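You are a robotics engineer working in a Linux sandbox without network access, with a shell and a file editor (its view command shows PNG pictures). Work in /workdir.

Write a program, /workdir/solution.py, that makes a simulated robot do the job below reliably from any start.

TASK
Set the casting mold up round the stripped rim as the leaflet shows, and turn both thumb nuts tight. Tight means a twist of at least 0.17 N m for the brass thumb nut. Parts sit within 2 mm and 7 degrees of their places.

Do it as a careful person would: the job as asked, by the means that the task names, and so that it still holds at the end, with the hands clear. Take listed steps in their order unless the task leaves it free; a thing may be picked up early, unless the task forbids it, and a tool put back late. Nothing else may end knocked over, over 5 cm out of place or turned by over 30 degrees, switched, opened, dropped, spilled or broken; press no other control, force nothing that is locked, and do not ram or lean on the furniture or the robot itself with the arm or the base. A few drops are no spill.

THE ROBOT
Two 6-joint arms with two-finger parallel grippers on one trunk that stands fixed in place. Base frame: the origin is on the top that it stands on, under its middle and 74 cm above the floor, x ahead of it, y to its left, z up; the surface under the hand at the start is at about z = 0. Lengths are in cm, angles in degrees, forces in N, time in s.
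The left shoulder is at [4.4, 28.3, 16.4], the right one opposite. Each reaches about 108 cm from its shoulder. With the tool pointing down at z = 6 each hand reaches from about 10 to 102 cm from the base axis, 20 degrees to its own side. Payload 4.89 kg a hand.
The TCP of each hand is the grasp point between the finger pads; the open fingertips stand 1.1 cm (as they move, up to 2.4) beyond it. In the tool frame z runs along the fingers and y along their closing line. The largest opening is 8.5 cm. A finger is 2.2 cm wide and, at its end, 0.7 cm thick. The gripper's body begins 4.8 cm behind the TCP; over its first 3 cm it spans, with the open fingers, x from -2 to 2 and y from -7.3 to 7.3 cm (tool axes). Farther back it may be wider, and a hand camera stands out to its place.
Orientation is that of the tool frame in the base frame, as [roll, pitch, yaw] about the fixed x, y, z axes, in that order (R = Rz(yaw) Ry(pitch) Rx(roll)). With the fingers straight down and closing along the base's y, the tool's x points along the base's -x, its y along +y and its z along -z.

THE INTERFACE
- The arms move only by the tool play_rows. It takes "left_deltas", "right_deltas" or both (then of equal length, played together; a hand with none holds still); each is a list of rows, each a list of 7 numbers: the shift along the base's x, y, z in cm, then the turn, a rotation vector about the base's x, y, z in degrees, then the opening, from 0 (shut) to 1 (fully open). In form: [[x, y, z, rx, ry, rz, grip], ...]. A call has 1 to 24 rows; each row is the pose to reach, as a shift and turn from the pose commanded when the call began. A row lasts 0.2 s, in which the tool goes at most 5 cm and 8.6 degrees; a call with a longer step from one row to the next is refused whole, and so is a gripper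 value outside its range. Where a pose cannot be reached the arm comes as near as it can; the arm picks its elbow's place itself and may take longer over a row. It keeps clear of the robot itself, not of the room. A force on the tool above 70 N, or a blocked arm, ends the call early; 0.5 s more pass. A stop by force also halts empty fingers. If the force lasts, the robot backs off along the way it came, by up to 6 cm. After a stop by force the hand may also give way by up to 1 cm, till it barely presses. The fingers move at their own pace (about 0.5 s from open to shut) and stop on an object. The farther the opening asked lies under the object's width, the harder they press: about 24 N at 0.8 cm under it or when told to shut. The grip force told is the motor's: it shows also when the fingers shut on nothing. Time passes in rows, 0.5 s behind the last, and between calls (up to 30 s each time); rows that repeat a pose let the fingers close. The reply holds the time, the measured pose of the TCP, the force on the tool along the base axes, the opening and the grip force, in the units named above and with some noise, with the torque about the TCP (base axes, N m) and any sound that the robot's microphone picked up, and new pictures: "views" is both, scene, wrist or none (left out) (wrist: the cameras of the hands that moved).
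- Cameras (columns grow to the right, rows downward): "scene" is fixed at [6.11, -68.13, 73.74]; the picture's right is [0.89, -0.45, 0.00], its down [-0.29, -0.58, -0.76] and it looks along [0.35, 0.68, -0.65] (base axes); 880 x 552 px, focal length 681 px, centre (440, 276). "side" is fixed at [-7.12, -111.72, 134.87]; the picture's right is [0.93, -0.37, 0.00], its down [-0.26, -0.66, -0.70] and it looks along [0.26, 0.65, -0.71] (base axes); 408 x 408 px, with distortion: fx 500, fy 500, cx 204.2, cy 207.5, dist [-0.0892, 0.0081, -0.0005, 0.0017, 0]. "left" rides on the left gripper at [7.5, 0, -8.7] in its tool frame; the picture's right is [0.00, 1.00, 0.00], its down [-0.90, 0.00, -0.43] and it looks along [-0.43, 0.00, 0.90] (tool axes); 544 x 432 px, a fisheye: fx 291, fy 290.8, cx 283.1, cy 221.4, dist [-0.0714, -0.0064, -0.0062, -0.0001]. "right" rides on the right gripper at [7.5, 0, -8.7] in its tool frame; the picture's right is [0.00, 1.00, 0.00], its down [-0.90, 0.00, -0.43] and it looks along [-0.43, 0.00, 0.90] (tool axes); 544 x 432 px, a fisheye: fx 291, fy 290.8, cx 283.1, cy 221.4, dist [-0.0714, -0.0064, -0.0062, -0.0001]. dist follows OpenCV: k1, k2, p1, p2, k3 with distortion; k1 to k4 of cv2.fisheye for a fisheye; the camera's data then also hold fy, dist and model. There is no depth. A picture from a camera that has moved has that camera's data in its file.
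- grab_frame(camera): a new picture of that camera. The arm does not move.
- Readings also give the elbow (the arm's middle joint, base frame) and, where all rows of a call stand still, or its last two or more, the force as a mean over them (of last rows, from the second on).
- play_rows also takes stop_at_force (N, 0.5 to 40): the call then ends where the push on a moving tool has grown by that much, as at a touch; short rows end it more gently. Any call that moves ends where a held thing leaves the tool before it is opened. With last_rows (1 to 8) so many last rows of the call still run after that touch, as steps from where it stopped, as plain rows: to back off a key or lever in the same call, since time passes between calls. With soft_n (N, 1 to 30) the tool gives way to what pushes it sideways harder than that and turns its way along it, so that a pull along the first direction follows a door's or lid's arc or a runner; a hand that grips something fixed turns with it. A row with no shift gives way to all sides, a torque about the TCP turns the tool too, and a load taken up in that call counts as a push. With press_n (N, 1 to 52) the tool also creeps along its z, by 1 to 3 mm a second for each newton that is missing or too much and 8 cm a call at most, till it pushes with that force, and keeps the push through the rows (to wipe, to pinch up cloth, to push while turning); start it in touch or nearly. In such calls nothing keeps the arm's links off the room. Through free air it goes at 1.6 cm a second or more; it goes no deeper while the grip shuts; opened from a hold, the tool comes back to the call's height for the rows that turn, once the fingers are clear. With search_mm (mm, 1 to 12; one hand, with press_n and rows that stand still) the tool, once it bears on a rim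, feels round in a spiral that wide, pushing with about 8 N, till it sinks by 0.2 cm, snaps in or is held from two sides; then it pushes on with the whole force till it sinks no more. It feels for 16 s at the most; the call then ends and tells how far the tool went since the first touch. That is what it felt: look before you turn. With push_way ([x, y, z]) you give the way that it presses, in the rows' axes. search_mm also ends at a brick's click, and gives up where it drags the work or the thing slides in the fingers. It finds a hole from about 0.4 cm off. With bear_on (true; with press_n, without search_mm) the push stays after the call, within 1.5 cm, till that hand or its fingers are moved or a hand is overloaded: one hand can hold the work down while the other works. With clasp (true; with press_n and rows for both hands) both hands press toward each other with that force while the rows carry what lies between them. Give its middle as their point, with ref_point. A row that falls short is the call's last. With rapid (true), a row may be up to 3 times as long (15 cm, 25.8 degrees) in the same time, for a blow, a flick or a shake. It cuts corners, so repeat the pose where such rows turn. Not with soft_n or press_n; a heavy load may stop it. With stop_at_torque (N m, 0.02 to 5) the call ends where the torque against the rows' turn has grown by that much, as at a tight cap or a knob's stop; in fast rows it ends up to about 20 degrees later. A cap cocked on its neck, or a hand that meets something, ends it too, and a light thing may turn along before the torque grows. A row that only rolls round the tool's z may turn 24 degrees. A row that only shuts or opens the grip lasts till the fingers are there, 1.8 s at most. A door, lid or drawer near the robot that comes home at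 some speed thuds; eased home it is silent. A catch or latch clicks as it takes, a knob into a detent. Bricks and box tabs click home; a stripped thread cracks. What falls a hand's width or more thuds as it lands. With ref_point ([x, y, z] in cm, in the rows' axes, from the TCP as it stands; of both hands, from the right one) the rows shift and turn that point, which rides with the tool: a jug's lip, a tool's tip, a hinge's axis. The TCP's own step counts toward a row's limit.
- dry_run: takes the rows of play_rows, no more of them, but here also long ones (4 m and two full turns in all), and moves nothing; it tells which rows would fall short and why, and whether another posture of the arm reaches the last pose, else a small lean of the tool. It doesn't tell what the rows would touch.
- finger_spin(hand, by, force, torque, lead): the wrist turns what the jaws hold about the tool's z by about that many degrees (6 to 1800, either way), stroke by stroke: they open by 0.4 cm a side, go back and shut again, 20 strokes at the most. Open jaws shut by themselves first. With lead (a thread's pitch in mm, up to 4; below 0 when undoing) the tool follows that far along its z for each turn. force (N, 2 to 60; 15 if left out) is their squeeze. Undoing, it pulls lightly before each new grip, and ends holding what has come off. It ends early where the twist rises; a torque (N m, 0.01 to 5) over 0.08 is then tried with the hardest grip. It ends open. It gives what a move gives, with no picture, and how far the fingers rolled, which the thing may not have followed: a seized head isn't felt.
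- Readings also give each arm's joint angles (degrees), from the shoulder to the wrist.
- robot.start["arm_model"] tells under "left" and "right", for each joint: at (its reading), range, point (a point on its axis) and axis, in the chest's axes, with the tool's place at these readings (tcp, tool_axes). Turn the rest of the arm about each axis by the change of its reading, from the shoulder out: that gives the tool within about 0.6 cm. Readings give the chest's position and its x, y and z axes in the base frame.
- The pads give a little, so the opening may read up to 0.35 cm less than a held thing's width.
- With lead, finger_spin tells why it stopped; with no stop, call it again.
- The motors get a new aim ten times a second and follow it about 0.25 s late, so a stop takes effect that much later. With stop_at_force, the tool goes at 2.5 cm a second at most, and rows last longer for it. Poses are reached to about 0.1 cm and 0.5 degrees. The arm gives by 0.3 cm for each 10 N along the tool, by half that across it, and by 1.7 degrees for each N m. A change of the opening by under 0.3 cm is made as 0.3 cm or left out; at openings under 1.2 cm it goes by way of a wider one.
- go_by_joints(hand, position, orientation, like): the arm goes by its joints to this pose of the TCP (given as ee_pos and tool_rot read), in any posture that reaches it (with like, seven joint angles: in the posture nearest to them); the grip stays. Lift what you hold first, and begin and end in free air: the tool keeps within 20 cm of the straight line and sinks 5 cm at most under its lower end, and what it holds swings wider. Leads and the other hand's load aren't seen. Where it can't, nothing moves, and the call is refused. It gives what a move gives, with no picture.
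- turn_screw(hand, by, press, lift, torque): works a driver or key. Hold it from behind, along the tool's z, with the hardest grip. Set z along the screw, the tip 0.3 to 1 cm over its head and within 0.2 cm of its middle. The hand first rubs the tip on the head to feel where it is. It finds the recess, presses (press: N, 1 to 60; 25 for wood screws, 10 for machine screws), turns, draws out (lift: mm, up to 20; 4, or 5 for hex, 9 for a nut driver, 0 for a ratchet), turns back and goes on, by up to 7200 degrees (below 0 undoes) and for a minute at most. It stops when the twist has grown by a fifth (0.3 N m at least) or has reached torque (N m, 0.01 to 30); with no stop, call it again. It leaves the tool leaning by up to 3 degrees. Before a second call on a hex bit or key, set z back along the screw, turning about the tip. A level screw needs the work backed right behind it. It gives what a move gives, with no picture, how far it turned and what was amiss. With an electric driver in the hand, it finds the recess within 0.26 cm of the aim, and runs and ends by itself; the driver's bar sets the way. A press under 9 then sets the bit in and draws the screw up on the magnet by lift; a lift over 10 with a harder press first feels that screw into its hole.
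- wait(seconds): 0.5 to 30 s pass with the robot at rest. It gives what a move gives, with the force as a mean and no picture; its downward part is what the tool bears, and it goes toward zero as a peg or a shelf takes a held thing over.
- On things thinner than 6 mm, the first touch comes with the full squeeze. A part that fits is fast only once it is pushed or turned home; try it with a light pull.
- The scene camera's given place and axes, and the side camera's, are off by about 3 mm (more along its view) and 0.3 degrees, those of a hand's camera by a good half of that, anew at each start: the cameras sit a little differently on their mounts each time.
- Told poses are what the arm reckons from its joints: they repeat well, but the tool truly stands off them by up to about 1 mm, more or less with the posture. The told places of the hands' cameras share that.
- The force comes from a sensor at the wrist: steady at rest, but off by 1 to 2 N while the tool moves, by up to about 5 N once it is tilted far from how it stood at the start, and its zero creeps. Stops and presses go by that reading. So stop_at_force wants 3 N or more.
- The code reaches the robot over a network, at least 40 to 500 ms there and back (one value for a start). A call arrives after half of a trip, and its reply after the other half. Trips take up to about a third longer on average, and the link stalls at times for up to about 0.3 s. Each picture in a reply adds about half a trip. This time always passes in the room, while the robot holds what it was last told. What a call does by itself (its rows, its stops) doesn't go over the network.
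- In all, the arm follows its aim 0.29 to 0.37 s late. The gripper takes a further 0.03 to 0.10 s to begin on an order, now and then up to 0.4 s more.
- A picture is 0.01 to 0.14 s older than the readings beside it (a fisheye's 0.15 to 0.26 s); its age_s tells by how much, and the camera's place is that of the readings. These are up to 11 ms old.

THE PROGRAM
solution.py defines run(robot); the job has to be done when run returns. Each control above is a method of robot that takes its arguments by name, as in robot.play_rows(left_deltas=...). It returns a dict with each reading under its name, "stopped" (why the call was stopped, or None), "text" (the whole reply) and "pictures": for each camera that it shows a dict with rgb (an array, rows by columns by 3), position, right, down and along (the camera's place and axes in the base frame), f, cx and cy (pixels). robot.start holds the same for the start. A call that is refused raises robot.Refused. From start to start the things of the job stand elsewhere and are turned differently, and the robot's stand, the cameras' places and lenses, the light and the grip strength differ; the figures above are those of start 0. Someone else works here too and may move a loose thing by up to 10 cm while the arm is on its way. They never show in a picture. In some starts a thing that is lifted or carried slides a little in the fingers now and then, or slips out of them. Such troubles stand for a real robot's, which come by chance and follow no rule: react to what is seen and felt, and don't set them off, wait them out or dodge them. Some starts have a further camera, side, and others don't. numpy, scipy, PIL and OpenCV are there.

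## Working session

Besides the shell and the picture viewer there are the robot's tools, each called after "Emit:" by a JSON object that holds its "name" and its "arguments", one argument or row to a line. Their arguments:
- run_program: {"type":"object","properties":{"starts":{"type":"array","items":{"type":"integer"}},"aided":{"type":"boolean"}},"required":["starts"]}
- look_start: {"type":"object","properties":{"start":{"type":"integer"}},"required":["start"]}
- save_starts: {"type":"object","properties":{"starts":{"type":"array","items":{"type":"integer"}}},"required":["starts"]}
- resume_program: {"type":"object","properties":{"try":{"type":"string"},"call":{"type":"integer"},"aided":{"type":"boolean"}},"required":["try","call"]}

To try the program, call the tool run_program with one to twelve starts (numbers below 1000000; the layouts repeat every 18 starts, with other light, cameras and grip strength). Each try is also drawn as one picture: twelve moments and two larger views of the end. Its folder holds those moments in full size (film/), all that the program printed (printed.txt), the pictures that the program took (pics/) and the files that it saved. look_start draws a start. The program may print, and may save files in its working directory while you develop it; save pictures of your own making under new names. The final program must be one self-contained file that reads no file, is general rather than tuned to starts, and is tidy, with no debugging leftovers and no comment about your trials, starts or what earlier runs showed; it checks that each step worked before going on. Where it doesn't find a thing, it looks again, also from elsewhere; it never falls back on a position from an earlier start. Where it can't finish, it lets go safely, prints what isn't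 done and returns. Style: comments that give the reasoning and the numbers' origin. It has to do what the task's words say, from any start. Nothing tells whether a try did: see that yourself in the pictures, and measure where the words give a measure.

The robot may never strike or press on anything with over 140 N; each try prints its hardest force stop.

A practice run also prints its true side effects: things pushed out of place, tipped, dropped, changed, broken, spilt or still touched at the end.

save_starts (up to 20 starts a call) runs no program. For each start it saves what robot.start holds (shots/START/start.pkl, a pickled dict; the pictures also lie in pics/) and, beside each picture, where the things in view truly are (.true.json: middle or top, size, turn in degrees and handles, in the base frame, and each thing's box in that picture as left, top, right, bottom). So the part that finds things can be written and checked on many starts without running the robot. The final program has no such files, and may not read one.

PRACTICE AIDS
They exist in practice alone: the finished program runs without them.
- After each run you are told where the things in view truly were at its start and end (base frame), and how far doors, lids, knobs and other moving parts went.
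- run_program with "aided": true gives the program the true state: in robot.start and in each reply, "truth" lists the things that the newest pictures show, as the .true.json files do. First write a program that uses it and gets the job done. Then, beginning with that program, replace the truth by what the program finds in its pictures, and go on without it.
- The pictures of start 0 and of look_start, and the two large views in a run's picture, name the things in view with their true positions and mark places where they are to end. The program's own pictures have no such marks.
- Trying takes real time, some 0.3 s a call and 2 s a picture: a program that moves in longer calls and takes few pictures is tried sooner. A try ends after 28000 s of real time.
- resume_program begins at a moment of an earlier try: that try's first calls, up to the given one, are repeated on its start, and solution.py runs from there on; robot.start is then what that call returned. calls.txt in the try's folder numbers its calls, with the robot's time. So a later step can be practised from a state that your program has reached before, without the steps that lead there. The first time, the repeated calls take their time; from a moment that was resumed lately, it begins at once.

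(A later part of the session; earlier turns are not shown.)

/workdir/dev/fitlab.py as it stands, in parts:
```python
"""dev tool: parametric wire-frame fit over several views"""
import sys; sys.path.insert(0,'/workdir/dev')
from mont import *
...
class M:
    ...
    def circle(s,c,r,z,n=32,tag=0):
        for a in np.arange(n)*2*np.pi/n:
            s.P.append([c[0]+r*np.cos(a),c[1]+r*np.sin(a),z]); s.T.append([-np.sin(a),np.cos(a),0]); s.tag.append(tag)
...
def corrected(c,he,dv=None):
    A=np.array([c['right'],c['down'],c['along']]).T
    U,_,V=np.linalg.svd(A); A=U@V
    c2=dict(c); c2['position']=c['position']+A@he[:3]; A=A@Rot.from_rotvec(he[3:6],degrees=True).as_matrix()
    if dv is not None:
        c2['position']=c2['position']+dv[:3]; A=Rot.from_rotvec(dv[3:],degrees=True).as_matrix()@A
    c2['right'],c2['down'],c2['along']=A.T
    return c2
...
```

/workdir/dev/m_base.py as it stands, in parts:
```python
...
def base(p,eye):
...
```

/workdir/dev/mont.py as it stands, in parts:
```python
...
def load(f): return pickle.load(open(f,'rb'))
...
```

View /tmp/m.png

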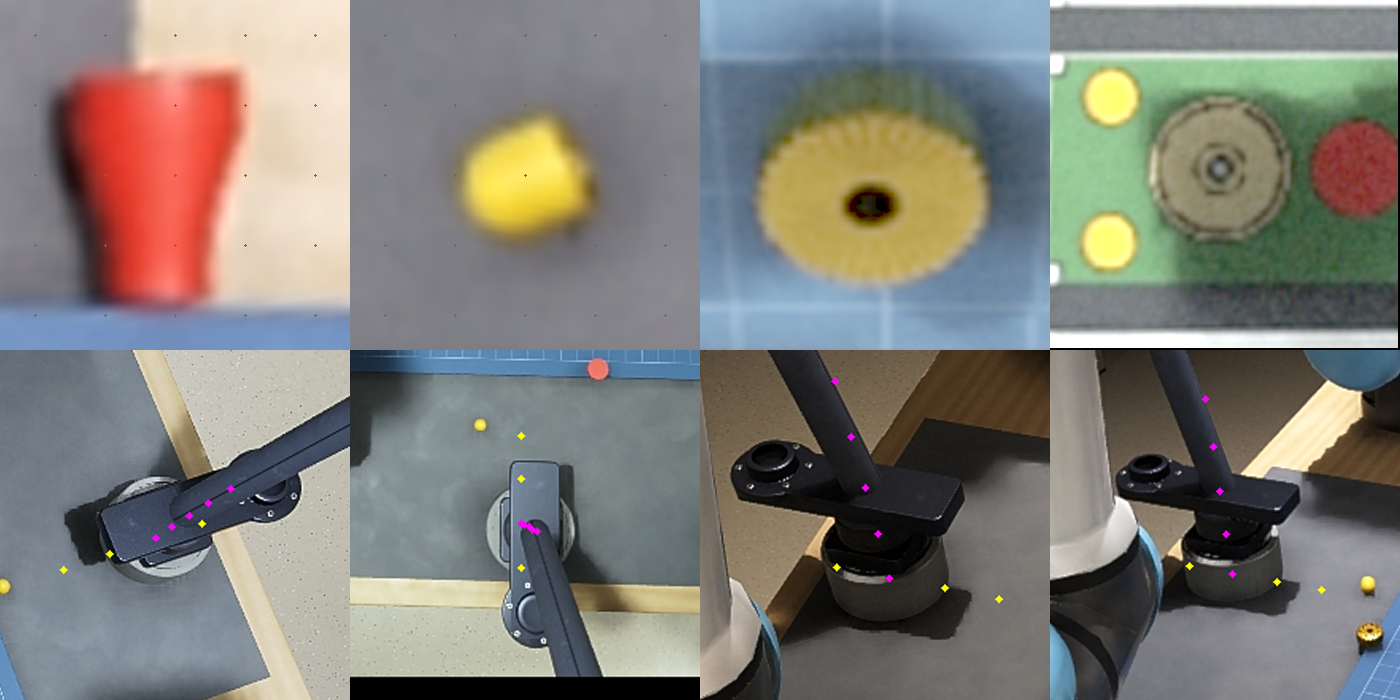

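```bash
mkdir -p /workdir/src; cd /workdir/src; cat > a_geometry.py <<'EOF'
import cv2
import numpy as np
from scipy import ndimage
from scipy.spatial import ConvexHull
from scipy.spatial.transform import Rotation

# ---------------------------------------------------------------------------
# Geometry (cm and degrees throughout)
# ---------------------------------------------------------------------------

X, Y, Z = np.eye(3)


def unit(v):
    return v / (np.linalg.norm(v, axis=-1, keepdims=True) + 1e-12)


def turn(vector):
    """The rotation matrix of a rotation vector."""
    return Rotation.from_rotvec(vector, degrees=True).as_matrix()


def turn_vector(matrix):
    return Rotation.from_matrix(matrix).as_rotvec(degrees=True)


def angle(a, b):
    return np.degrees(np.arctan2(np.linalg.norm(np.cross(a, b)), np.dot(a, b)))


def swing(a, b):
    """The smallest rotation that takes direction a to direction b."""
    return turn(unit(np.cross(a, b)) * angle(a, b))


def heading(v):
    return np.degrees(np.arctan2(v[1], v[0]))


def wrap(a):
    return (a + 180) % 360 - 180


class Pose:
    """A rigid placement: p -> R p + t."""

    def __init__(self, t=(0, 0, 0), R=np.eye(3)):
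        self.t, self.R = np.array(t, float), np.array(R, float)

    def __call__(self, points):
        return np.asarray(points) @ self.R.T + self.t

    def __matmul__(self, other):
        return Pose(self(other.t), self.R @ other.R)

    def inv(self):
        return Pose(-self.t @ self.R, self.R.T)

    def shifted(self, shift):
        return Pose(self.t + shift, self.R)

    def turned(self, R, about):
        return Pose(about + R @ (self.t - about), R @ self.R)

    @property
    def tilt(self):
        return angle(self.R[:, 2], Z)


def level(x, y, z, yaw=0.0):
    return Pose((x, y, z), turn(yaw * Z))


class Solid:
    """A convex body, kept as its planes and as points along its edges."""

    def __init__(self, corners, spacing=0.6):
        corners = np.array(corners, float)
        hull = ConvexHull(corners)
        planes = np.unique(hull.equations.round(5), axis=0)
        self.normals, self.offsets = planes[:, :3], planes[:, 3]
        pairs = {tuple(sorted((s[i], s[i - 1]))) for s in hull.simplices for i in range(3)}
        self.points = np.vstack([corners] + [
            np.linspace(corners[a], corners[b], int(np.linalg.norm(corners[a] - corners[b]) / spacing) + 2)[1:-1]
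            for a, b in sorted(pairs)])
        self.middle = corners.mean(0)
        self.radius = np.linalg.norm(corners - self.middle, axis=1).max()

    def distance(self, points):
        """How far points lie outside (at least); below zero inside."""
        return (points @ self.normals.T + self.offsets).max(1)

    def hides(self, points, eye):
        """Which points can't be seen from eye. Its own surface points stay in sight."""
        rate = (eye - points) @ self.normals.T
        rate[np.abs(rate) < 1e-9] = 1e-9
        cut = -(points @ self.normals.T + self.offsets + 0.015) / rate
        enter = np.where(rate < 0, cut, 0).max(1)
        leave = np.where(rate > 0, cut, 1).min(1)
        return np.maximum(enter, 0) < np.minimum(leave, 1)


def rectangle(x0, x1, y0, y1):
    return np.array([[x0, y0], [x1, y0], [x1, y1], [x0, y1]], float)


def polygon(x, y, radius, n, start=0.0):
    a = np.radians(start + np.arange(n) * 360 / n)
    return np.c_[x + radius * np.cos(a), y + radius * np.sin(a)]


def at_height(outline, z):
    return np.c_[outline, np.full(len(outline), float(z))]


def prism(outline, z0, z1, spacing=0.6):
    return Solid(np.vstack([at_height(outline, z0), at_height(outline, z1)]), spacing)


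class Shape:
    """What a thing looks like (edges) and the room it takes (solids), in its own axes.

    The origin is the middle of its underside and z is up when it is in place.
    """

    def __init__(self, size):
        self.size = np.array(size, float)
        self.middle = Z * size[2] / 2
        self.solids, self.lathes = [], []
        self.points, self.tangents = np.zeros((0, 3)), np.zeros((0, 3))

    def add(self, points, tangents):
        self.points = np.vstack([self.points, points])
        self.tangents = np.vstack([self.tangents, np.broadcast_to(tangents, points.shape)])

    def line(self, a, b, spacing=0.25, trim=0.12):
        self.add(*along_line(np.array(a, float), np.array(b, float), spacing, trim))

    def loop(self, outline, z, **options):
        corners = at_height(outline, z)
        for a, b in zip(corners, np.roll(corners, 1, 0)):
            self.line(a, b, **options)

    def uprights(self, outline, z0, z1, **options):
        for x, y in outline:
            self.line((x, y, z0), (x, y, z1), **options)

    def ring(self, x, y, z, radius):
        out = at_height(polygon(0, 0, 1, max(10, int(radius * 40))), 0)
        self.add(out * radius + (x, y, z), np.cross(Z, out))

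    def lathe(self, x, y, *pieces):
        """A round body from convex pieces of its profile, each [(radius, z), ...] upward."""
        for piece in pieces:
            self.solids.append(Solid(np.vstack([at_height(polygon(x, y, r, 12), z) for r, z in piece]), 1.0))
        profile = [p for piece in pieces for p in piece]
        profile = [p for i, p in enumerate(profile) if i == 0 or p != profile[i - 1]]
        self.lathes.append((np.array([x, y, 0.0]), np.array([(0, profile[0][1]), *profile, (0, profile[-1][1])])))

    def edges(self, eye):
        """Points and directions of the edges that may show from eye."""
        found = [(self.points, self.tangents)]
        for centre, profile in self.lathes:
            found += [(p + centre, t) for p, t in lathe_edges(profile, eye - centre)]
        return np.vstack([p for p, _ in found]), np.vstack([t for _, t in found])


def along_line(a, b, spacing, trim):
    length = np.linalg.norm(b - a)
    end = min(trim / length, 0.5)
    points = a + np.linspace(end, 1 - end, int(max(length - 2 * trim, 0) / spacing + 1.5))[:, None] * (b - a)
    return points, np.tile((b - a) / length, (len(points), 1))


def lathe_edges(profile, eye):
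    """The outline of a round body as seen from eye, and its sharp rings."""
    normals = unit(np.diff(profile, axis=0)[:, ::-1] * (1, -1))
    away, bearing = np.hypot(*eye[:2]) + 1e-9, np.arctan2(eye[1], eye[0])
    for (r, z), below, above in zip(profile[1:-1], normals, normals[1:]):
        out = at_height(polygon(0, 0, 1, max(10, int(r * 45))), 0)
        sight = np.c_[out @ eye - r, np.full(len(out), eye[2] - z)]
        front_below, front_above = sight @ below > 0, sight @ above > 0
        sharp = below @ above < 0.5
        keep = (front_below | front_above) if sharp else (front_below != front_above)
        yield (out * r + z * Z)[keep], np.cross(Z, out)[keep]
    for (r0, z0), (r1, z1), (nr, nz) in zip(profile, profile[1:], normals):
        cosine = (r0 - nz * (eye[2] - z0) / nr) / away if abs(nr) > 1e-6 else 2
        if abs(cosine) < 1:
            for a in (bearing + np.arccos(cosine), bearing - np.arccos(cosine)):
                out = np.array([np.cos(a), np.sin(a), 0])
                yield along_line(out * r0 + z0 * Z, out * r1 + z1 * Z, 0.15, 0.1)


class Body:
    """A shape at a pose."""

    def __init__(self, shape, pose):
        self.shape, self.pose = shape, pose

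    @property
    def middle(self):
        return self.pose(self.shape.middle)

    def points(self):
        return self.pose(np.vstack([s.points for s in self.shape.solids]))

    def hides(self, points, eye):
        back = self.pose.inv()
        points, eye = back(points), back(eye)
        sight = unit(points - eye)
        hidden = np.zeros(len(points), bool)
        for solid in self.shape.solids:
            to = solid.middle - eye
            near = ~hidden & (to @ to - (sight @ to) ** 2 < solid.radius ** 2)
            if near.any():
                hidden[near] = solid.hides(points[near], eye)
        return hidden

    def distance(self, points, limit):
        """The least distance of points from it, or limit if that is smaller."""
        points = self.pose.inv()(points)
        for solid in self.shape.solids:
            near = np.linalg.norm(points - solid.middle, axis=1) < solid.radius + max(limit, 0)
            if near.any():
                limit = min(limit, solid.distance(points[near]).min())
        return limit


EOF
cat > b_parts.py <<'EOF'
# ---------------------------------------------------------------------------
# The kit and the gripper. Sizes were measured on the parts, in close pictures
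# and by touch. The mold's x runs from the domes' end to the cone's end.
# ---------------------------------------------------------------------------

SLAB_TOP, POST_TOP, WALL_TOP, STUD_TOP = 1.2, 5.2, 5.6, 7.8
PLATE_THICK, PIN_HIGH, FRAME_THICK = 1.1, 0.7, 0.8
STUD_X = 7.0
DOME_PINS, RIM_PIN, CONE_PIN = ((-3.2, 1.8), (-3.2, -1.8)), (-0.4, 0.0), (3.1, 0.0)
STAND_SLOTS, STAND_FLOOR = (-5.1, -1.7, 1.7, 5.1), 0.4
BOARD_THICK = 0.6


def base_shape():
    shape = Shape((17.2, 10.0, STUD_TOP))
    shape.loop(rectangle(-8.57, 8.57, -4.97, 4.97), SLAB_TOP, spacing=0.35)
    shape.solids.append(prism(rectangle(-8.57, 8.57, -4.97, 4.97), 0, SLAB_TOP, 1.0))
    post = np.array([[4.4, 2.4], [5.0, 2.4], [5.0, 2.9], [5.6, 2.9], [5.6, 2.4], [6.2, 2.4],
                     [6.2, 4.2], [4.4, 4.2], [4.4, 3.6], [4.9, 3.6], [4.9, 3.0], [4.4, 3.0]])
    for sx in (1, -1):
        for sy in (1, -1):
            shape.loop(post * (sx, sy), POST_TOP, spacing=0.28, trim=0.15)
            shape.uprights(post[[0, 1, 4, 5, 6, 7, 8, 11]] * (sx, sy), SLAB_TOP, POST_TOP, spacing=0.6, trim=0.3)
            for block in ((4.4, 5.0, 2.4, 3.0), (5.6, 6.2, 2.4, 4.2), (4.4, 6.2, 3.6, 4.2), (4.9, 6.2, 2.9, 4.2)):
                shape.solids.append(prism(rectangle(*block) * (sx, sy), SLAB_TOP, POST_TOP, 1.0))
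        spacer = polygon(sx * STUD_X, 0, 0.65, 6, 30)
        shape.loop(spacer, WALL_TOP)
        shape.solids.append(prism(spacer, SLAB_TOP, WALL_TOP, 1.0))
        shape.lathe(sx * STUD_X, 0, [(0.29, WALL_TOP), (0.29, STUD_TOP)])
    return shape


def plate_shape():
    shape = Shape((9.9, 5.9, PLATE_THICK))
    corner = np.array([[4.95, 2.35], [4.35, 2.35], [4.35, 2.95]])
    outline = np.vstack([corner, corner[::-1] * (-1, 1), -corner, corner[::-1] * (1, -1)])
    shape.loop(outline, PLATE_THICK)
    shape.loop(outline, 0, spacing=0.4)
    shape.solids += [prism(rectangle(-4.95, 4.95, -2.35, 2.35), 0, PLATE_THICK),
                     prism(rectangle(-4.35, 4.35, -2.95, 2.95), 0, PLATE_THICK)]
    for x, y in (*DOME_PINS, RIM_PIN, CONE_PIN):
        shape.ring(x, y, PLATE_THICK + PIN_HIGH, 0.2)
        shape.solids.append(prism(polygon(x, y, 0.22, 6), PLATE_THICK, PLATE_THICK + PIN_HIGH))
    return shape


def wall_shape(length):
    shape = Shape((length, 0.5, 4.4))
    outline = rectangle(-length / 2, length / 2, -0.25, 0.25)
    shape.loop(outline, 4.4, spacing=0.15)
    shape.loop(outline, 0, spacing=0.15)
    shape.uprights(outline, 0, 4.4, spacing=0.2)
    shape.solids.append(prism(outline, 0, 4.4))
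    return shape


def frame_shape():
    shape = Shape((16.0, 8.2, FRAME_THICK))
    for z, spacing in ((FRAME_THICK, 0.25), (0, 0.4)):
        shape.loop(rectangle(-8, 8, -4.1, 4.1), z, spacing=spacing, trim=0.6)
        shape.loop(rectangle(-4.8, 4.8, -2.8, 2.8), z, spacing=spacing)
    for s in (1, -1):
        shape.ring(s * STUD_X, 0, FRAME_THICK, 0.38)
        shape.solids += [prism(rectangle(4.8, 8, -4.1, 4.1) * s, 0, FRAME_THICK),
                         prism(rectangle(-8, 8, 2.8, 4.1) * s, 0, FRAME_THICK)]
    return shape


def round_shape(*pieces, bore=None):
    radius, height = max(r for piece in pieces for r, _ in piece), pieces[-1][-1][1]
    shape = Shape((2 * radius, 2 * radius, height))
    shape.lathe(0, 0, *pieces)
    if bore:
        shape.ring(0, 0, height, bore)
    return shape


def stand_shape():
    """The walls' stand: its slots run along x, like the walls in it."""
    shape = Shape((11.6, 12.8, 1.4))
    shape.loop(rectangle(-5.8, 5.8, -6.4, 6.4), 1.4, spacing=0.4)
    shape.solids.append(prism(rectangle(-5.8, 5.8, -6.4, 6.4), 0, 1.4, 1.0))
    return shape


BASE, PLATE, FRAME, STAND = base_shape(), plate_shape(), frame_shape(), stand_shape()
SHORT_WALL, LONG_WALL = wall_shape(5.7), wall_shape(9.7)
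DOME = round_shape([(0.7, 0), (0.7, 1.1), (0.66, 1.27), (0.54, 1.42), (0.35, 1.54), (0.12, 1.6)])
RIM = round_shape([(1.8, 0), (1.8, 1.8)], bore=0.3)
CONE = round_shape([(0.72, 0), (0.72, 1.0)], [(0.72, 1.0), (1.2, 2.4), (1.2, 3.2)])
NUT = round_shape([(0.7, 0), (0.7, 0.4)], [(1.22, 0.4), (1.22, 1.4)], bore=0.31)

FULL_OPEN = 8.53


def fingertip(opening):
    """How far the fingertips stand beyond the TCP; they swing on a linkage."""
    return np.interp(opening, (0, 1.4, 2.5, 3.6, 5.0, 6.0, 7.0, 8.1, 8.53),
                     (2.38, 2.39, 2.36, 2.28, 2.08, 1.88, 1.60, 1.22, 1.07))


GRIPPERS = {}


def gripper_shape(opening):
    """The hand in the tool's axes: pads, links, body, camera, the box opposite it, wrist."""
    opening = round(opening, 1)
    if opening not in GRIPPERS:
        shape = GRIPPERS[opening] = Shape((0, 0, 0))
        inner, tip = opening / 2, fingertip(opening)
        root = tip - 3.75
        for s in (1, -1):
            links = [(1.3, inner, root), (1.3, inner + 1.4, root), (1.3, inner + 3.1, root - 0.8),
                     (1.3, 6.3 + 0.03 * opening, -6.2 - 0.3 * opening), (1.9, 3.7, -9.0), (1.9, 0.6, -9.0),
                     (1.9, 0.4 + 0.45 * inner, root - 2.6)]
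            shape.solids += [
                prism(rectangle(-1.1, 1.1, s * inner, s * (inner + 0.75)), root, tip, 0.4),
                prism(rectangle(-0.85, 0.85, s * (inner + 0.7), s * (inner + 1.35)), root, tip - 0.55),
                Solid([(side * x, s * y, z) for x, y, z in links for side in (1, -1)], 1.5)]
        shape.solids += [prism(rectangle(-2, 2, -3.9, 3.9), -8.0, -4.8, 2.0),
                         prism(polygon(0, 0, 4.2, 8), -28.0, -7.8, 3.0),
                         prism(rectangle(-5.6, 0, -2.2, 2.2), -12.0, -8.0, 2.0)]
        shape.camera = prism(rectangle(3, 9.3, -2.2, 2.2), -11.8, -8.0, 2.0)
    return GRIPPERS[opening]


EOF
cat > c_vision.py <<'EOF'
# ---------------------------------------------------------------------------
# Measuring: a shape's edges are laid over the pictures and moved till they fit
# ---------------------------------------------------------------------------

class View:
    """One picture of a hand's fisheye camera."""

    def __init__(self, picture, mount, grippers):
        self.image = np.asarray(picture["rgb"], np.float32)
        axes = np.array([picture["right"], picture["down"], picture["along"]]).T
        self.told = Pose(picture["position"], Rotation.from_matrix(axes).as_matrix())
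        self.pose = self.told @ mount
        self.focal = np.array([picture["f"], picture.get("fy", picture["f"])])
        self.centre = np.array([picture["cx"], picture["cy"]])
        self.bend = np.r_[np.array(picture["dist"])[::-1], 1.0]
        self.grippers = grippers

    def project(self, points):
        p = (points - self.pose.t) @ self.pose.R
        off = np.hypot(p[..., 0], p[..., 1]) + 1e-9
        theta = np.minimum(np.arctan2(off, p[..., 2]), 1.3)
        return self.centre + self.focal * p[..., :2] * (theta * np.polyval(self.bend, theta ** 2) / off)[..., None]

    def within(self, pixels, border=4):
        """Inside the picture and its round field, which is 282 px in radius."""
        size = np.array(self.image.shape[1::-1])
        return (((pixels > border) & (pixels < size - 1 - border)).all(-1)
                & (np.linalg.norm(pixels - self.centre, axis=-1) < 276 - border))

    def sees(self, points, bodies=()):
        seen = self.within(self.project(points))
        for body in (*self.grippers, *bodies):
            if seen.any():
                seen[seen] = ~body.hides(points[seen], self.pose.t)
        return seen

    def sample(self, pixels):
        pixels = pixels.astype(np.float32)
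        return cv2.remap(self.image, pixels[..., 0], pixels[..., 1], cv2.INTER_LINEAR,
                         borderMode=cv2.BORDER_REPLICATE)

    def edges(self, body, others=()):
        """The body's edge points in sight: where they are, their pixels and the normals there."""
        points, tangents = body.shape.edges(body.pose.inv()(self.pose.t))
        points, tangents = body.pose(points), tangents @ body.pose.R.T
        seen = self.sees(points, (body, *others))
        points, tangents = points[seen], tangents[seen]
        pixels = self.project(points)
        along = self.project(points + 0.01 * tangents) - pixels
        # An edge that points at the camera has no length in the picture.
        keep = np.linalg.norm(along, axis=1) > 0.2 * 0.01 * self.focal[0] / np.linalg.norm(points - self.pose.t, axis=1)
        return points[keep], pixels[keep], unit(along[keep])[:, ::-1] * (-1, 1)

    def nearest_edge(self, pixels, normals, reach):
        """Along each normal, the offset (px) and the steepness of the likeliest change in colour."""
        steps = np.arange(-reach - 1.5, reach + 1.51, 0.25)
        line = pixels[:, None] + steps[:, None] * normals[:, None]
        aside = 0.7 * normals[:, None, ::-1] * (-1, 1)
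        profile = (self.sample(line - aside) + self.sample(line) + self.sample(line + aside)) / 3
        slope = 4 * np.linalg.norm(ndimage.gaussian_filter1d(profile, 2.5, axis=1, order=1), axis=2)
        mid = slope[:, 6:-6]
        peaks = (mid >= slope[:, 5:-7]) & (mid >= slope[:, 7:-5])
        merit = np.sqrt(mid) * peaks * np.exp(-0.5 * (steps[6:-6] / (0.9 * reach)) ** 2)
        best, rows = merit.argmax(1) + 6, np.arange(len(pixels))
        a, b, c = (slope[rows, best + k] for k in (-1, 0, 1))
        offset = steps[best] + 0.25 * np.clip(0.5 * (a - c) / np.minimum(a - 2 * b + c, -1e-6), -1, 1)
        return offset, b * peaks.any(1)


def crowded(pixels, normals):
    """Edges with a parallel one under 2.5 px away: blur runs the two together."""
    gap = pixels[:, None] - pixels
    across = np.abs((gap * normals[:, None]).sum(2))
    close = ((gap ** 2).sum(2) < 20) & (np.abs(normals @ normals.T) > 0.95)
    return (close & (across > 0.8) & (across < 2.5)).any(1)


# How far each of a pose's six numbers (shift, then turn, in the thing's own
# axes) is expected to be off before the fit.
FIXED = np.full(6, 1e-4)
FLAT = np.array([1, 1, 0.15, 0.1, 0.1, 10])
ARM = np.array([0.03, 0.03, 0.03, 0.03, 0.03, 0.03])      # from one posture to the next
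MOUNT = np.array([0.2, 0.2, 0.2, 0.2, 0.2, 0.2])          # a camera on its mount, as the maker gives it


def nudged(pose, step, about):
    R = turn(step[3:])
    return pose @ Pose(step[:3] + about - R @ about, R)


def fit(views, bodies, slack, others=(), view_slack=FIXED, mount_slack=FIXED, reaches=(4, 3, 2, 1.5, 1.5)):
    """Move the bodies (and, as far as their slack allows, the views) till edges and pictures agree.

    Returns each body's support, the share of its edge points in sight that lie
    within 0.8 px of an edge in the picture, and the turn and shift common to
    all views, which is the error of the camera's mount.
    """
    body_start, view_start = [b.pose for b in bodies], [v.pose for v in views]
    spread = np.concatenate([*slack, *[view_slack] * len(views), mount_slack])
    steps = np.zeros((len(bodies) + len(views) + 1, 6))
    for reach in reaches:
        rows, misses, weights, owners = [np.zeros((0, steps.size))], [[]], [[]], [[]]
        for k, view in enumerate(views):
            for j, body in enumerate(bodies):
                points, pixels, normals = view.edges(body, [b for b in (*bodies, *others) if b is not body])
                if len(points) < 3:
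                    continue
                offset, steepness = view.nearest_edge(pixels, normals, reach)
                pull = np.stack([((view.project(points + 0.01 * e) - pixels) * normals).sum(1) for e in (X, Y, Z)], 1) * 100
                row = np.zeros((len(points), len(steps), 6))
                row[:, j] = np.c_[pull @ body.pose.R, np.radians(np.cross(points - body.middle, pull)) @ body.pose.R]
                row[:, -1] = row[:, len(bodies) + k] = -np.c_[
                    pull @ view.pose.R, np.radians(np.cross(points - view.pose.t, pull)) @ view.pose.R]
                rows.append(row.reshape(len(points), -1))
                misses.append(offset)
                # Grain makes slopes of up to about 2 levels a pixel.
                weights.append(np.clip((steepness - 2) / 6, 0, 1) * np.where(crowded(pixels, normals), 0.2, 1))
                owners.append(np.where(steepness > 2.5, j, -1 - j))
        rows, misses, weights, owners = np.vstack(rows), *map(np.concatenate, (misses, weights, owners))
        change = np.zeros(steps.size)
        for _ in range(6):
            left = misses - rows @ change
            # Neighbouring points err together, so each counts as good to 0.7 px only.
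            w = weights / (1 + (left / (0.35 * reach)) ** 2) ** 2 / 0.7 ** 2
            change = np.linalg.solve(rows.T @ (rows * w[:, None]) + np.diag(spread ** -2.0),
                                     rows.T @ (w * misses) - steps.ravel() / spread ** 2)
        steps += change.reshape(steps.shape)
        for body, start, step in zip(bodies, body_start, steps):
            body.pose = nudged(start, step, body.shape.middle)
        for view, start, step in zip(views, view_start, steps[len(bodies):]):
            view.pose = nudged(start, step + steps[-1], np.zeros(3))
    good = np.abs(misses - rows @ change) < 0.8
    support = [(good & (owners == j)).sum() / (((owners == j) | (owners == -1 - j)).sum() + 5) for j in range(len(bodies))]
    return support, nudged(Pose(), steps[-1], np.zeros(3))


EOF
cat > e_hands.py <<'EOF'
# ---------------------------------------------------------------------------
# The hands
# ---------------------------------------------------------------------------

DOWN = np.diag([-1.0, 1.0, -1.0])             # fingers down, camera toward the robot
CAMERA_AT = np.array([7.5, 0.0, -8.8])


class Trouble(Exception):
    """A step didn't go as it should; it may be tried again."""


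def pointing(yaw, lean=0.0):
    """Fingers down, turned by yaw; a lean above 0 swings the camera's side up."""
    return turn(yaw * Z) @ turn(lean * Y) @ DOWN


def yaw_and_lean(R):
    """Split an orientation into a turn about the vertical and the rotation vector of its lean."""
    lean = swing(-Z, R[:, 2])
    return heading(-(lean.T @ R)[:, 0]), turn_vector(lean)


class Hand:
    def __init__(self, robot, name, readings):
        self.robot, self.name, self.readings = robot, name, readings
        self.side = 1 if name == "left" else -1
        model = robot.start["arm_model"][name]
        self.pivot = np.array(model["point"][0][:2])
        self.offset = abs((np.array(model["tcp"]) - model["point"][0]) @ model["axis"][1])
        self.mount = Pose()
        self.grip = 1.0
        self.other = None

    def read(self, name):
        return np.array(self.readings[f"{self.name}_{name}"], float)

    @property
    def pose(self):
        return Pose(self.read("ee_pos"), Rotation.from_euler("xyz", self.read("tool_rot"), degrees=True).as_matrix())

    @property
    def opening(self):
        return float(self.read("width"))

    def call(self, control, **arguments):
        reply = getattr(self.robot, control)(**arguments)
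        self.readings.update(reply)
        return reply

    def roll(self, pose):
        """About how far the wrist is rolled at that pose; it ends at 175 degrees either way."""
        reach = pose(-14 * Z)[:2] - self.pivot
        arm = heading(reach) + self.side * np.degrees(np.arcsin(min(self.offset / np.linalg.norm(reach), 1)))
        return wrap(yaw_and_lean(pose.R)[0] - arm), arm

    def rows_to(self, goal, step):
        """Poses along the straight way to goal, rolling the way round that the wrist can."""
        start = self.pose
        yaws = [sum(self.roll(p)) for p in (start, goal)]
        leans = [yaw_and_lean(p.R)[1] for p in (start, goal)]
        turning = abs(yaws[1] - yaws[0]) + np.linalg.norm(leans[1] - leans[0])
        count = int(max(np.linalg.norm(goal.t - start.t) / step, turning / 8.0)) + 1
        return [Pose(start.t + s * (goal.t - start.t),
                     turn(leans[0] + s * (leans[1] - leans[0])) @ pointing(yaws[0] + s * (yaws[1] - yaws[0])))
                for s in np.arange(count + 1) / count]

    def play(self, poses, settle=0, **options):
        """Follow poses, the first being where the hand is; 20 rows a call keep the turn under 180 degrees."""
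        for first in range(0, len(poses) - 1, 20):
            origin, *part = poses[first:first + 21]
            rows = [[*map(float, p.t - origin.t), *map(float, turn_vector(p.R @ origin.R.T)), self.grip] for p in part]
            rows += rows[-1:] * (settle if first + 21 >= len(poses) else 0)
            reply = self.call("play_rows", **{f"{self.name}_deltas": rows}, **options)
            if reply["stopped"]:
                break
        return reply

    def move(self, goal, step=4.0, settle=0, **options):
        """Move through free air; anything that ends the move early is trouble."""
        reply = self.play(self.rows_to(goal, step), settle, **options)
        if reply["stopped"]:
            raise Trouble(f"the {self.name} hand {reply['stopped']}")
        return reply

    def feel(self, shift, force=4.0, step=0.15):
        """Move slowly by shift; True if a touch ended it early."""
        return bool(self.play(self.rows_to(self.pose.shifted(shift), step), stop_at_force=force)["stopped"])

    def set_opening(self, opening):
        self.grip = float(np.clip(opening / FULL_OPEN, 0, 1))
        self.play([self.pose] * 2, settle=2)

    def gripper(self):
        return Body(gripper_shape(self.opening), self.pose)

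    def look(self):
        picture = self.call("grab_frame", camera=self.name)["pictures"][self.name]
        view = View(picture, self.mount, (self.gripper(), self.other.gripper()))
        log_view(self, view)  # DEBUG
        return view


EOF
cat > z_debug.py <<'EOF'
import pickle  # DEBUG
LOG = {"n": 0}  # DEBUG
def log_view(hand, view):  # DEBUG
    LOG["n"] += 1; view.number = LOG["n"]  # DEBUG
    pickle.dump(dict(rgb=view.image.astype(np.uint8), told=(view.told.t, view.told.R), mount=(hand.mount.t, hand.mount.R), hand=hand.name, grippers=[(h.opening, h.pose.t, h.pose.R) for h in (hand, hand.other)], truth=hand.readings.get("truth"), focal=view.focal, centre=view.centre, bend=view.bend), open("v%03d.pkl" % LOG["n"], "wb"))  # DEBUG
def show(p):  # DEBUG
    return "(%.3f %.3f %.3f | %.2f %.2f %.2f)" % (*p.t, *Rotation.from_matrix(p.R).as_euler("xyz", degrees=True))  # DEBUG
EOF
cat > ../dev/exp1.py <<'EOF'
TRUE = {'green pattern plate': PLATE, 'stripped master rim': RIM, 'red pouring cone': CONE, 'yellow register dome': DOME, 'long mold wall': LONG_WALL,
        'short mold wall': SHORT_WALL, 'black clamp frame': FRAME, 'brass thumb nut': NUT, 'mold base': BASE, 'slotted wall stand': STAND}
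def things(r):
    t = r['truth']
    if isinstance(t, dict):
        t = t.get('things') or [x for v in t.values() for x in (v['things'] if isinstance(v, dict) else v)]
    return t
def true_bodies(r, shape):
    out = []
    for t in things(r):
        if TRUE.get(t['name']) is shape and not any(np.hypot(*(b.pose.t[:2] - t['centre'][:2])) < 0.3 for b in out):
            out.append(Body(shape, level(*t['centre'][:2], t['foot_top_z'][0], t['yaw'])))
    return out
def tell(r, name):
    for t in things(r):
        if name in t['name']: print('   TRUE', t['name'], t['centre'], t['yaw'], t['tilt'], t['foot_top_z'])

def aim(target, distance, R, off=0.0):
    """tool pose whose camera has the target 'off' degrees above the picture's middle"""
    a = np.radians(25.4 - off)
    return Pose(target - R @ (CAMERA_AT + distance * np.array([-np.sin(a), 0, np.cos(a)])), R)

GRIPS = {PLATE: (5.9, 0.25), DOME: (1.4, 0.3), RIM: (3.6, 0.4), CONE: (2.4, 1.6), NUT: (2.45, 0.4), LONG_WALL: (0.5, 3.15), SHORT_WALL: (5.7, 3.3), FRAME: (8.2, 0.15)}

class Lab:
    def __init__(s, robot):
        s.robot = robot; s.r = dict(robot.start)
        s.L, s.R = Hand(robot, 'left', s.r), Hand(robot, 'right', s.r); s.L.other, s.R.other = s.R, s.L
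        s.placed = []
    def up(s, h, z=14):
        if h.pose.t[2] < z: h.move(h.pose.shifted((z - h.pose.t[2]) * Z))
    def park(s, h):
        s.up(h, 18); h.move(Pose((32, s.base.pose.t[1] + h.side * 32, 24), pointing(-90 * h.side)))
    def calibrate(s, h):
        views = []
        for yaw, lean in ((0, 0), (-h.side * 90, 0), (-h.side * 90, 25), (-h.side * 130, -15), (h.side * 50, 0)):
            h.move(aim(s.base.pose(3 * Z), 22, pointing(yaw, lean), 5), settle=1); views.append(h.look())
        sup, h.mount = fit(views, [s.base], [FLAT], view_slack=ARM, mount_slack=MOUNT, reaches=(7, 5, 4, 3, 2, 1.5, 1.5))
        print(h.name, 'mount', show(h.mount), 'base', show(s.base.pose), sup)
    def observe(s, h, target):
        away = unit(np.array([-0.25, h.side, 0]))
        h.move(aim(target, 22, pointing(heading(away), 40), 28), settle=1)
    def pick(s, h, body, yaw, dx=0.0):
        width, tip = GRIPS[body.shape]
        h.set_opening(min(width + 1.4, 8.53))
        views = []
        for lean, dist, off in ((20, 18, 10), (0, 17, 10)):
            h.move(aim(body.middle, dist + (3 if body.shape in (SHORT_WALL, LONG_WALL) else 0), pointing(yaw, lean), off), settle=1); views.append(h.look())
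        sup, _ = fit(views, [body], [FLAT], others=getattr(body, 'others', ()), view_slack=ARM)
        print(' found', views[0].number, show(body.pose), sup)
        if body.shape not in (DOME, RIM, CONE, NUT):
            yaw += (heading(body.pose.R[:, 0]) - yaw + 45) % 90 - 45
        R = pointing(yaw)
        grasp = Pose(body.pose.t + Z * (tip + fingertip(width - 0.15)) + R[:, 0] * dx, R)
        h.move(grasp.shifted(Z * (body.shape.size[2] - tip + 1.0)), settle=1)
        h.move(grasp.shifted(Z * (body.shape.size[2] - tip + 0.4)), settle=1)
        if h.feel(grasp.t - h.pose.t, step=0.3): print(' touched on the way down', h.pose.t - grasp.t)
        print(' at grasp, off by', show(grasp.inv() @ h.pose))
        before = h.pose
        h.set_opening(0)
        print(' gripped', h.opening, h.read('grip_force'), h.read('contact_force'), show(before.inv() @ h.pose))
        held = before.inv() @ body.pose
        held.t[1] = 0 if body.shape is not SHORT_WALL else held.t[1]
        return held
    def align(s, h, shape, held, goal, hover, round_):
        for i in range(2):
            now = h.pose @ held
            want = goal.shifted(hover * Z)
            if round_: want = Pose(want.t, swing(now.R[:, 2], want.R[:, 2]) @ now.R)
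            if i == 0:
                high = (want @ held.inv()); high.t[2] = max(high.t[2], h.pose.t[2]); h.move(high)
                s.observe(h.other, goal(hover * Z + shape.middle))
            h.move(want @ held.inv(), settle=2, step=2)
            views = [h.look(), h.other.look()]
            part = Body(shape, h.pose @ held); guess = part.pose
            sup, _ = fit(views, [s.base, part], [FIXED, np.array([.2, .2, .2, 3, 3, 3])], others=s.placed, view_slack=ARM * 2)
            print(' in hand', views[0].number, 'vs goal', show(goal.inv() @ part.pose), 'vs guess', show(h.pose.inv() @ part.pose @ guess.inv() @ h.pose @ Pose()) if 0 else (h.pose.R.T @ (part.pose.t - guess.t)).round(3), np.round(sup, 2))
            held = h.pose.inv() @ part.pose
        now = h.pose @ held; want = goal.shifted(hover * Z)
        if round_: want = Pose(want.t, swing(now.R[:, 2], want.R[:, 2]) @ now.R)
        h.move(want @ held.inv(), settle=2)
        print(' aligned', show(goal.inv() @ h.pose @ held))
        return held
    def insert(s, h, held, goal, stop=-0.3):
        z = (goal.inv() @ h.pose @ held).t[2]
        hit = h.feel(-Z * (z - stop), 5.0, 0.1 if z < 2 else 0.2)
        print(' down', hit, show(goal.inv() @ h.pose @ held), h.read('contact_force'), [l for l in s.r['text'].split('\n') if 'sound' in l or 'heard' in l])
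        return (goal.inv() @ h.pose @ held).t[2]
    def release(s, h, shape, goal, name):
        h.set_opening(min(GRIPS[shape][0] + 0.6, 8.53)); s.up(h, goal.t[2] + shape.size[2] + 5); s.up(h, 14)
        v = [h.look(), h.other.look()]; tell(s.r, name)
        part = Body(shape, goal)
        sup, _ = fit(v, [s.base, part], [FIXED, np.array([.2, .2, .2, 3, 3, 3])], others=s.placed, view_slack=ARM * 2)
        print(' seated', v[0].number, show(goal.inv() @ part.pose), np.round(sup, 2))
        s.placed.append(Body(shape, goal))

def run(robot):
    s = Lab(robot); r0 = dict(robot.start); L, R = s.L, s.R
    print(type(r0['truth']))
    s.base = true_bodies(r0, BASE)[0]
    for h in (L, R): h.move(h.pose.shifted((-3, 0, 4))); s.park(h)
    for h in (R, L): s.calibrate(h); s.park(h)
    B = s.base.pose; top = SLAB_TOP + PLATE_THICK
    stand = true_bodies(r0, STAND)
    walls = true_bodies(r0, SHORT_WALL) + true_bodies(r0, LONG_WALL)
    for w in walls: w.others = stand + [x for x in walls if x is not w]
    domes = true_bodies(r0, DOME)
    jobs = [('plate', L, true_bodies(r0, PLATE)[0], -90, level(0, 0, SLAB_TOP), 4.4, 0),
            ('dome', R, domes[0], 90, level(*DOME_PINS[0], top), 1.0, 0.35),
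            ('dome', R, domes[1], 90, level(*DOME_PINS[1], top), 1.0, 0.35),
            ('rim', R, true_bodies(r0, RIM)[0], 90, level(*RIM_PIN, top), 1.0, 0),
            ('cone', L, true_bodies(r0, CONE)[0], -90, level(*CONE_PIN, top), 1.0, 0.2),
            ('short', L, walls[0], 0, level(5.3, 0, SLAB_TOP, 90), 4.4, 0),
            ('short', L, walls[1], 0, level(-5.3, 0, SLAB_TOP, 90), 4.4, 0),
            ('long', L, walls[2], -90, level(0, 3.3, SLAB_TOP), 4.4, 0),
            ('long', L, walls[3], -90, level(0, -3.3, SLAB_TOP), 4.4, 0),
            ('frame', R, true_bodies(r0, FRAME)[0], 90, level(0, 0, WALL_TOP), 2.6, 0)]
    for name, h, body, yaw, place, hover, dx in jobs:
        print('==', name, 'call', s.r['clock'])
        s.park(h.other); s.up(h, 16)
        goal = B @ place
        if name == 'short' and (goal.R[:, 0] @ (turn(-90 * Z) @ body.pose.R[:, 0])) < 0: goal = goal @ level(0, 0, 0, 180)
        h.move(Pose((*body.pose.t[:2], 16), pointing(yaw)))
        if name == 'cone':
            h.look(); body = true_bodies(s.r, CONE)[0]
        held = s.pick(h, body, yaw, dx)
        s.up(h, h.pose.t[2] + 10 - body.pose.t[2]); print(' lifted', h.opening, h.read('contact_force'))
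        round_ = body.shape in (DOME, RIM, CONE, NUT)
        held = s.align(h, body.shape, held, goal, hover, round_)
        z = s.insert(h, held, goal, 0.85 if name == 'short' else -0.3)
        if z > (1.0 if name == 'short' else 0.25):
            h.look(); h.other.look(); print('FAILED'); return
        s.release(h, body.shape, goal, name)
EOF
cat > ../build.sh <<'EOF'
#!/bin/bash
# usage: build.sh exp <file> | dev | final
cd /workdir
case $1 in
 exp) cat src/[a-e]_*.py src/z_debug.py $2 > solution.py;;
 dev) cat src/[0a-y]_*.py src/z_debug.py > solution.py;;
 final) cat src/[0a-y]_*.py | grep -v '# DEBUG$' > solution.py;;
esac
python3 -c "import ast;ast.parse(open('solution.py').read())" && wc -l solution.py
EOF
chmod +x ../build.sh; cd ..; ./build.sh exp dev/exp1.py; python3 -c "import solution as s; print(len(s.BASE.points), s.gripper_shape(3).solids[0].points.shape)"
```

```text
733 solution.py
544 (116, 3)
```

Emit:
{"name": "run_program", "arguments": {
  "starts": [0],
  "aided": true
}}

```text
start 0: the program ran to its end; ended at 146 s after 87 calls; force stops 0; side effects: mo key0 is still touched; picture: runs/007_start0/film.png
truly, at the start (base frame, cm): green pattern plate middle [44.3, 14.5, 1.5], turned -90.0 degrees; stripped master rim middle [21.8, -15.7, 1.5], turned -12.0 degrees; red pouring cone middle [16.3, 14.7, 1.6], turned 160.0 degrees; yellow register dome middle [26.2, -14.3, 1.4], turned -117.0 degrees; yellow register dome middle [16.6, -9.9, 0.8], turned 77.0 degrees; long mold wall middle [32.0, 22.5, 3.2], turned -90.0 degrees; short mold wall middle [25.2, 22.5, 3.2], turned -90.0 degrees; long mold wall middle [35.4, 22.5, 3.2], turned -90.0 degrees; short mold wall middle [28.6, 22.5, 3.2], turned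 -90.0 degrees; black clamp frame middle [42.8, -27.0, 1.0], turned -90.0 degrees; brass thumb nut middle [24.8, -26.2, 1.3], turned 124.0 degrees; brass thumb nut middle [34.9, -28.2, 1.3], turned -136.0 degrees; casting mold leaflet middle [60.9, -4.0, 13.9], turned -90.0 degrees; slotted wall stand middle [30.3, 22.5, 1.3], turned -90.0 degrees; shipping label middle [25.5, -48.0, 7.5], turned -90.0 degrees; mold base middle [38.3, -4.0, 4.4], turned -90.0 degrees
truly, at the end (base frame, cm): green pattern plate middle [38.3, -4.0, 2.7], turned -90.0 degrees; stripped master rim middle [21.8, -15.7, 1.5], turned -12.0 degrees; red pouring cone middle [16.3, 14.7, 1.6], turned 160.0 degrees; yellow register dome middle [40.2, -0.8, 4.4], turned -116.0 degrees; yellow register dome middle [16.6, -9.9, 0.8], turned 77.0 degrees; long mold wall middle [32.0, 22.5, 3.2], turned -90.0 degrees; short mold wall middle [25.2, 22.5, 3.2], turned -90.0 degrees; long mold wall middle [35.4, 22.5, 3.2], turned -90.0 degrees; short mold wall middle [28.6, 22.5, 3.2], turned -90.0 degrees; black clamp frame middle [42.8, -27.0, 1.0], turned -90.0 degrees; brass thumb nut middle [24.8, -26.2, 1.3], turned 124.0 degrees; brass thumb nut middle [34.9, -28.2, 1.3], turned -136.0 degrees; mold base middle [38.3, -4.0, 4.4], turned -90.0 degrees; blue project board middle [44.8, -4.0, 0.3], turned -90.0 degrees; slotted wall stand middle [30.3, 22.5, 1.3], turned -90.0 degrees; casting mold leaflet middle [60.9, -4.0, 13.9], turned -90.0 degrees
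<class 'list'>
right mount (0.027 0.079 -0.242 | -0.32 0.22 0.12) base (38.274 -3.986 0.644 | -0.07 -0.06 -90.07) [np.float64(0.8327485380116959)]
left mount (-0.118 0.048 0.035 | -0.18 0.04 0.03) base (38.279 -3.985 0.629 | -0.05 0.03 -90.15) [np.float64(0.8072571205618416)]
== plate call 60.3
 found 11 (44.287 14.501 0.647 | 0.00 -0.01 -90.14) [np.float64(0.9582089552238806)]
 at grasp, off by (-0.011 -0.027 -0.043 | -0.10 -0.40 0.06)
 gripped 5.92 23.9 [0.2 0.  0.1] (0.010 -0.010 -0.020 | 0.10 0.00 0.00)
 lifted 5.92 [-0.4  0.  -1.4]
 in hand 13 vs goal (-0.043 0.064 4.444 | -0.07 -0.33 0.05) vs guess [-0.029  0.028  0.024] [0.78 0.77]
 in hand 15 vs goal (0.040 0.022 4.427 | 0.34 0.10 0.04) vs guess [ 0.001  0.    -0.013] [0.79 0.79]
 aligned (-0.009 -0.028 4.377 | 0.34 0.10 0.04)
 down True (0.048 -0.032 0.037 | 0.14 -0.30 0.04) [ 0.  -0.1 -0.1] []
   TRUE green pattern plate [38.3, -4.0, 2.7] -90.0 0 [1.8, 3.6]
 seated 17 (0.016 -0.012 0.019 | 0.55 -0.08 -0.13) [0.84 0.78]
== dome call 101.8
 found 19 (26.195 -14.279 0.574 | 0.00 -0.00 -117.00) [np.float64(0.8875)]
 at grasp, off by (0.021 0.005 -0.007 | 0.10 0.00 -0.30)
 gripped 1.4 23.7 [-0.2 -1.   0.2] (0.000 0.000 0.000 | 0.00 0.00 0.00)
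 lifted 1.4 [-0.8  0.6 -0.6]
 in hand 21 vs goal (0.002 -0.024 1.158 | 1.01 1.85 -26.83) vs guess [ 0.054  0.057 -0.123] [0.72 0.58]
 in hand 23 vs goal (0.026 -0.103 1.036 | -1.33 1.11 -26.79) vs guess [-0.047  0.013  0.019] [0.73 0.65]
 aligned (0.003 0.049 0.906 | 0.25 0.02 -26.85)
 down True (-0.017 0.069 0.686 | 0.25 0.02 -26.85) [0.1 0.6 0.4] []
FAILED
```

```bash
cd /workdir; cat > dev/lab.py <<'EOF'
import sys, pickle, glob, types, os
sys.path.insert(0,'/workdir/dev')
from PIL import Image
_src=''.join(open(f).read() for f in sorted(glob.glob('/workdir/src/[a-y]_*.py')))+open('/workdir/src/z_debug.py').read()
open('/tmp/sol_lab.py','w').write(_src); sys.path.insert(0,'/tmp')
from sol_lab import *
import sol_lab as S
def lv(run,n):
    d=pickle.load(open('/workdir/runs/%s/v%03d.pkl'%(run,n),'rb'))
    t,R=d['told']
    pic=dict(rgb=d['rgb'],position=t,right=R[:,0],down=R[:,1],along=R[:,2],f=d['focal'][0],fy=d['focal'][1],cx=d['centre'][0],cy=d['centre'][1],dist=d['bend'][:4][::-1])
    v=View(pic,Pose(*d['mount']),[Body(gripper_shape(o),Pose(t,R)) for o,t,R in d['grippers']]); v.truth=d['truth']; v.hand=d['hand']; v.number=n; v.raw=d
    return v
def grid(ims, cols, f='/tmp/m.png'):
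    h=max(i.shape[0] for i in ims); w=max(i.shape[1] for i in ims)
    rows=(len(ims)+cols-1)//cols
    o=np.zeros((rows*h,cols*w,3),np.uint8)
    for k,i in enumerate(ims):
        if i.ndim==2: i=np.dstack([i]*3)
        o[k//cols*h:k//cols*h+i.shape[0],k%cols*w:k%cols*w+i.shape[1]]=i
    Image.fromarray(o).save(f)
def shot(v,P,half,out=360,bodies=(),others=(),gamma=0.7):
    q=v.project(np.array(P,float)); k=2*half/out
    M=np.array([[k,0,q[0]-half],[0,k,q[1]-half]])
    im=cv2.warpAffine(v.image,M,(out,out),flags=cv2.INTER_CUBIC|cv2.WARP_INVERSE_MAP)
    im=np.ascontiguousarray((255*(np.clip(im,0,255)/255)**gamma).astype(np.uint8))
    for b in bodies:
        p,px,n=v.edges(b,[o for o in (*bodies,*others) if o is not b])
        if len(p)<1: continue
        off,st=v.nearest_edge(px,n,1.5)
        for a,o,s in zip(px,off,st):
            cv2.circle(im,tuple(((a-q+half)/k).round().astype(int).tolist()),1,(0,255,0) if abs(o)<0.8 and s>2.5 else (255,0,255),-1)
    cv2.putText(im,str(getattr(v,'number','')),(3,14),0,0.5,(255,255,255),1)
    return im
EOF
cd dev; python3 -c "
from lab import *
r='007_start0'
B=Pose((38.279,-3.985,0.629),turn(-90.15*Z)); base=Body(BASE,B); plate=Body(PLATE,B@level(0,0,1.2))
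ims=[]
d=Body(DOME,level(26.195,-14.279,0.574))
for n in (19,20): ims.append(shot(lv(r,n),d.middle,30,bodies=[d]))
for n in (21,23):
    vs=[lv(r,n),lv(r,n+1)]
    d=Body(DOME,B@level(*DOME_PINS[0],3.3))
    print(fit(vs,[base,d],[FIXED,np.array([.2,.2,.2,3,3,3])],others=[plate],view_slack=ARM*2)[0],show(B.inv()@d.pose))
    ims+=[shot(v,d.middle,36,bodies=[d],others=[plate,base]) for v in vs]
ims+=[shot(v,B(3*Z),150,bodies=[]) for v in vs]
grid(ims,4)
"
cd ..; cat > dev/exp2.py <<'EOF'
def run(robot):
    r = dict(robot.start); L, R = Hand(robot, 'left', r), Hand(robot, 'right', r); L.other, R.other = R, L
    R.move(R.pose.shifted((-3, 0, 4)))
    R.move(Pose((38.3, -4, 20), pointing(90)))
    R.move(Pose((38.3, -4, 12), pointing(90)), settle=2)
    cmd = np.zeros(3); p0 = R.pose
    def step(d, n=1, hold=2):
        nonlocal cmd
        d = np.array(d, float)
        R.call('play_rows', right_deltas=[[*map(float, d * min(i, n) / n), 0, 0, 0, 1.0] for i in range(1, n + 1 + hold)])
        cmd += d; a = R.pose
        R.call('wait', seconds=1.0); b = R.pose
        print(cmd.round(2), 'err', (a.t - p0.t - cmd).round(2), (b.t - p0.t - cmd).round(2), turn_vector(b.R @ p0.R.T).round(1))
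    for d in ([0, 0, 0], [.03, 0, 0], [.03, 0, 0], [.03, 0, 0], [.1, 0, 0], [-.03, 0, 0], [-.03, 0, 0], [-.03, 0, 0], [-.1, 0, 0],
              [0, .03, 0], [0, .03, 0], [0, .03, 0], [0, .1, 0], [0, -.03, 0], [0, -.03, 0], [0, -.03, 0], [0, -.1, 0],
              [0, 0, -.3], [0, 0, -.3], [0, 0, .3], [0, 0, .3], [0, 0, -.3], [0, 0, -.3], [1, 0, 0], [-1, 0, 0], [0, 1, 0], [0, -1, 0], [0, 0, 1], [0, 0, -1], [0, 0, 1], [0, 0, -1]):
        step(d)
EOF
./build.sh exp dev/exp2.py
```

```text
[np.float64(0.7193548387096774), np.float64(0.5833333333333334)] (-3.200 1.777 3.457 | 1.97 1.26 0.02)
[np.float64(0.7438271604938271), np.float64(0.6388888888888888)] (-3.182 1.716 3.336 | 0.16 1.92 0.00)
617 solution.py
```

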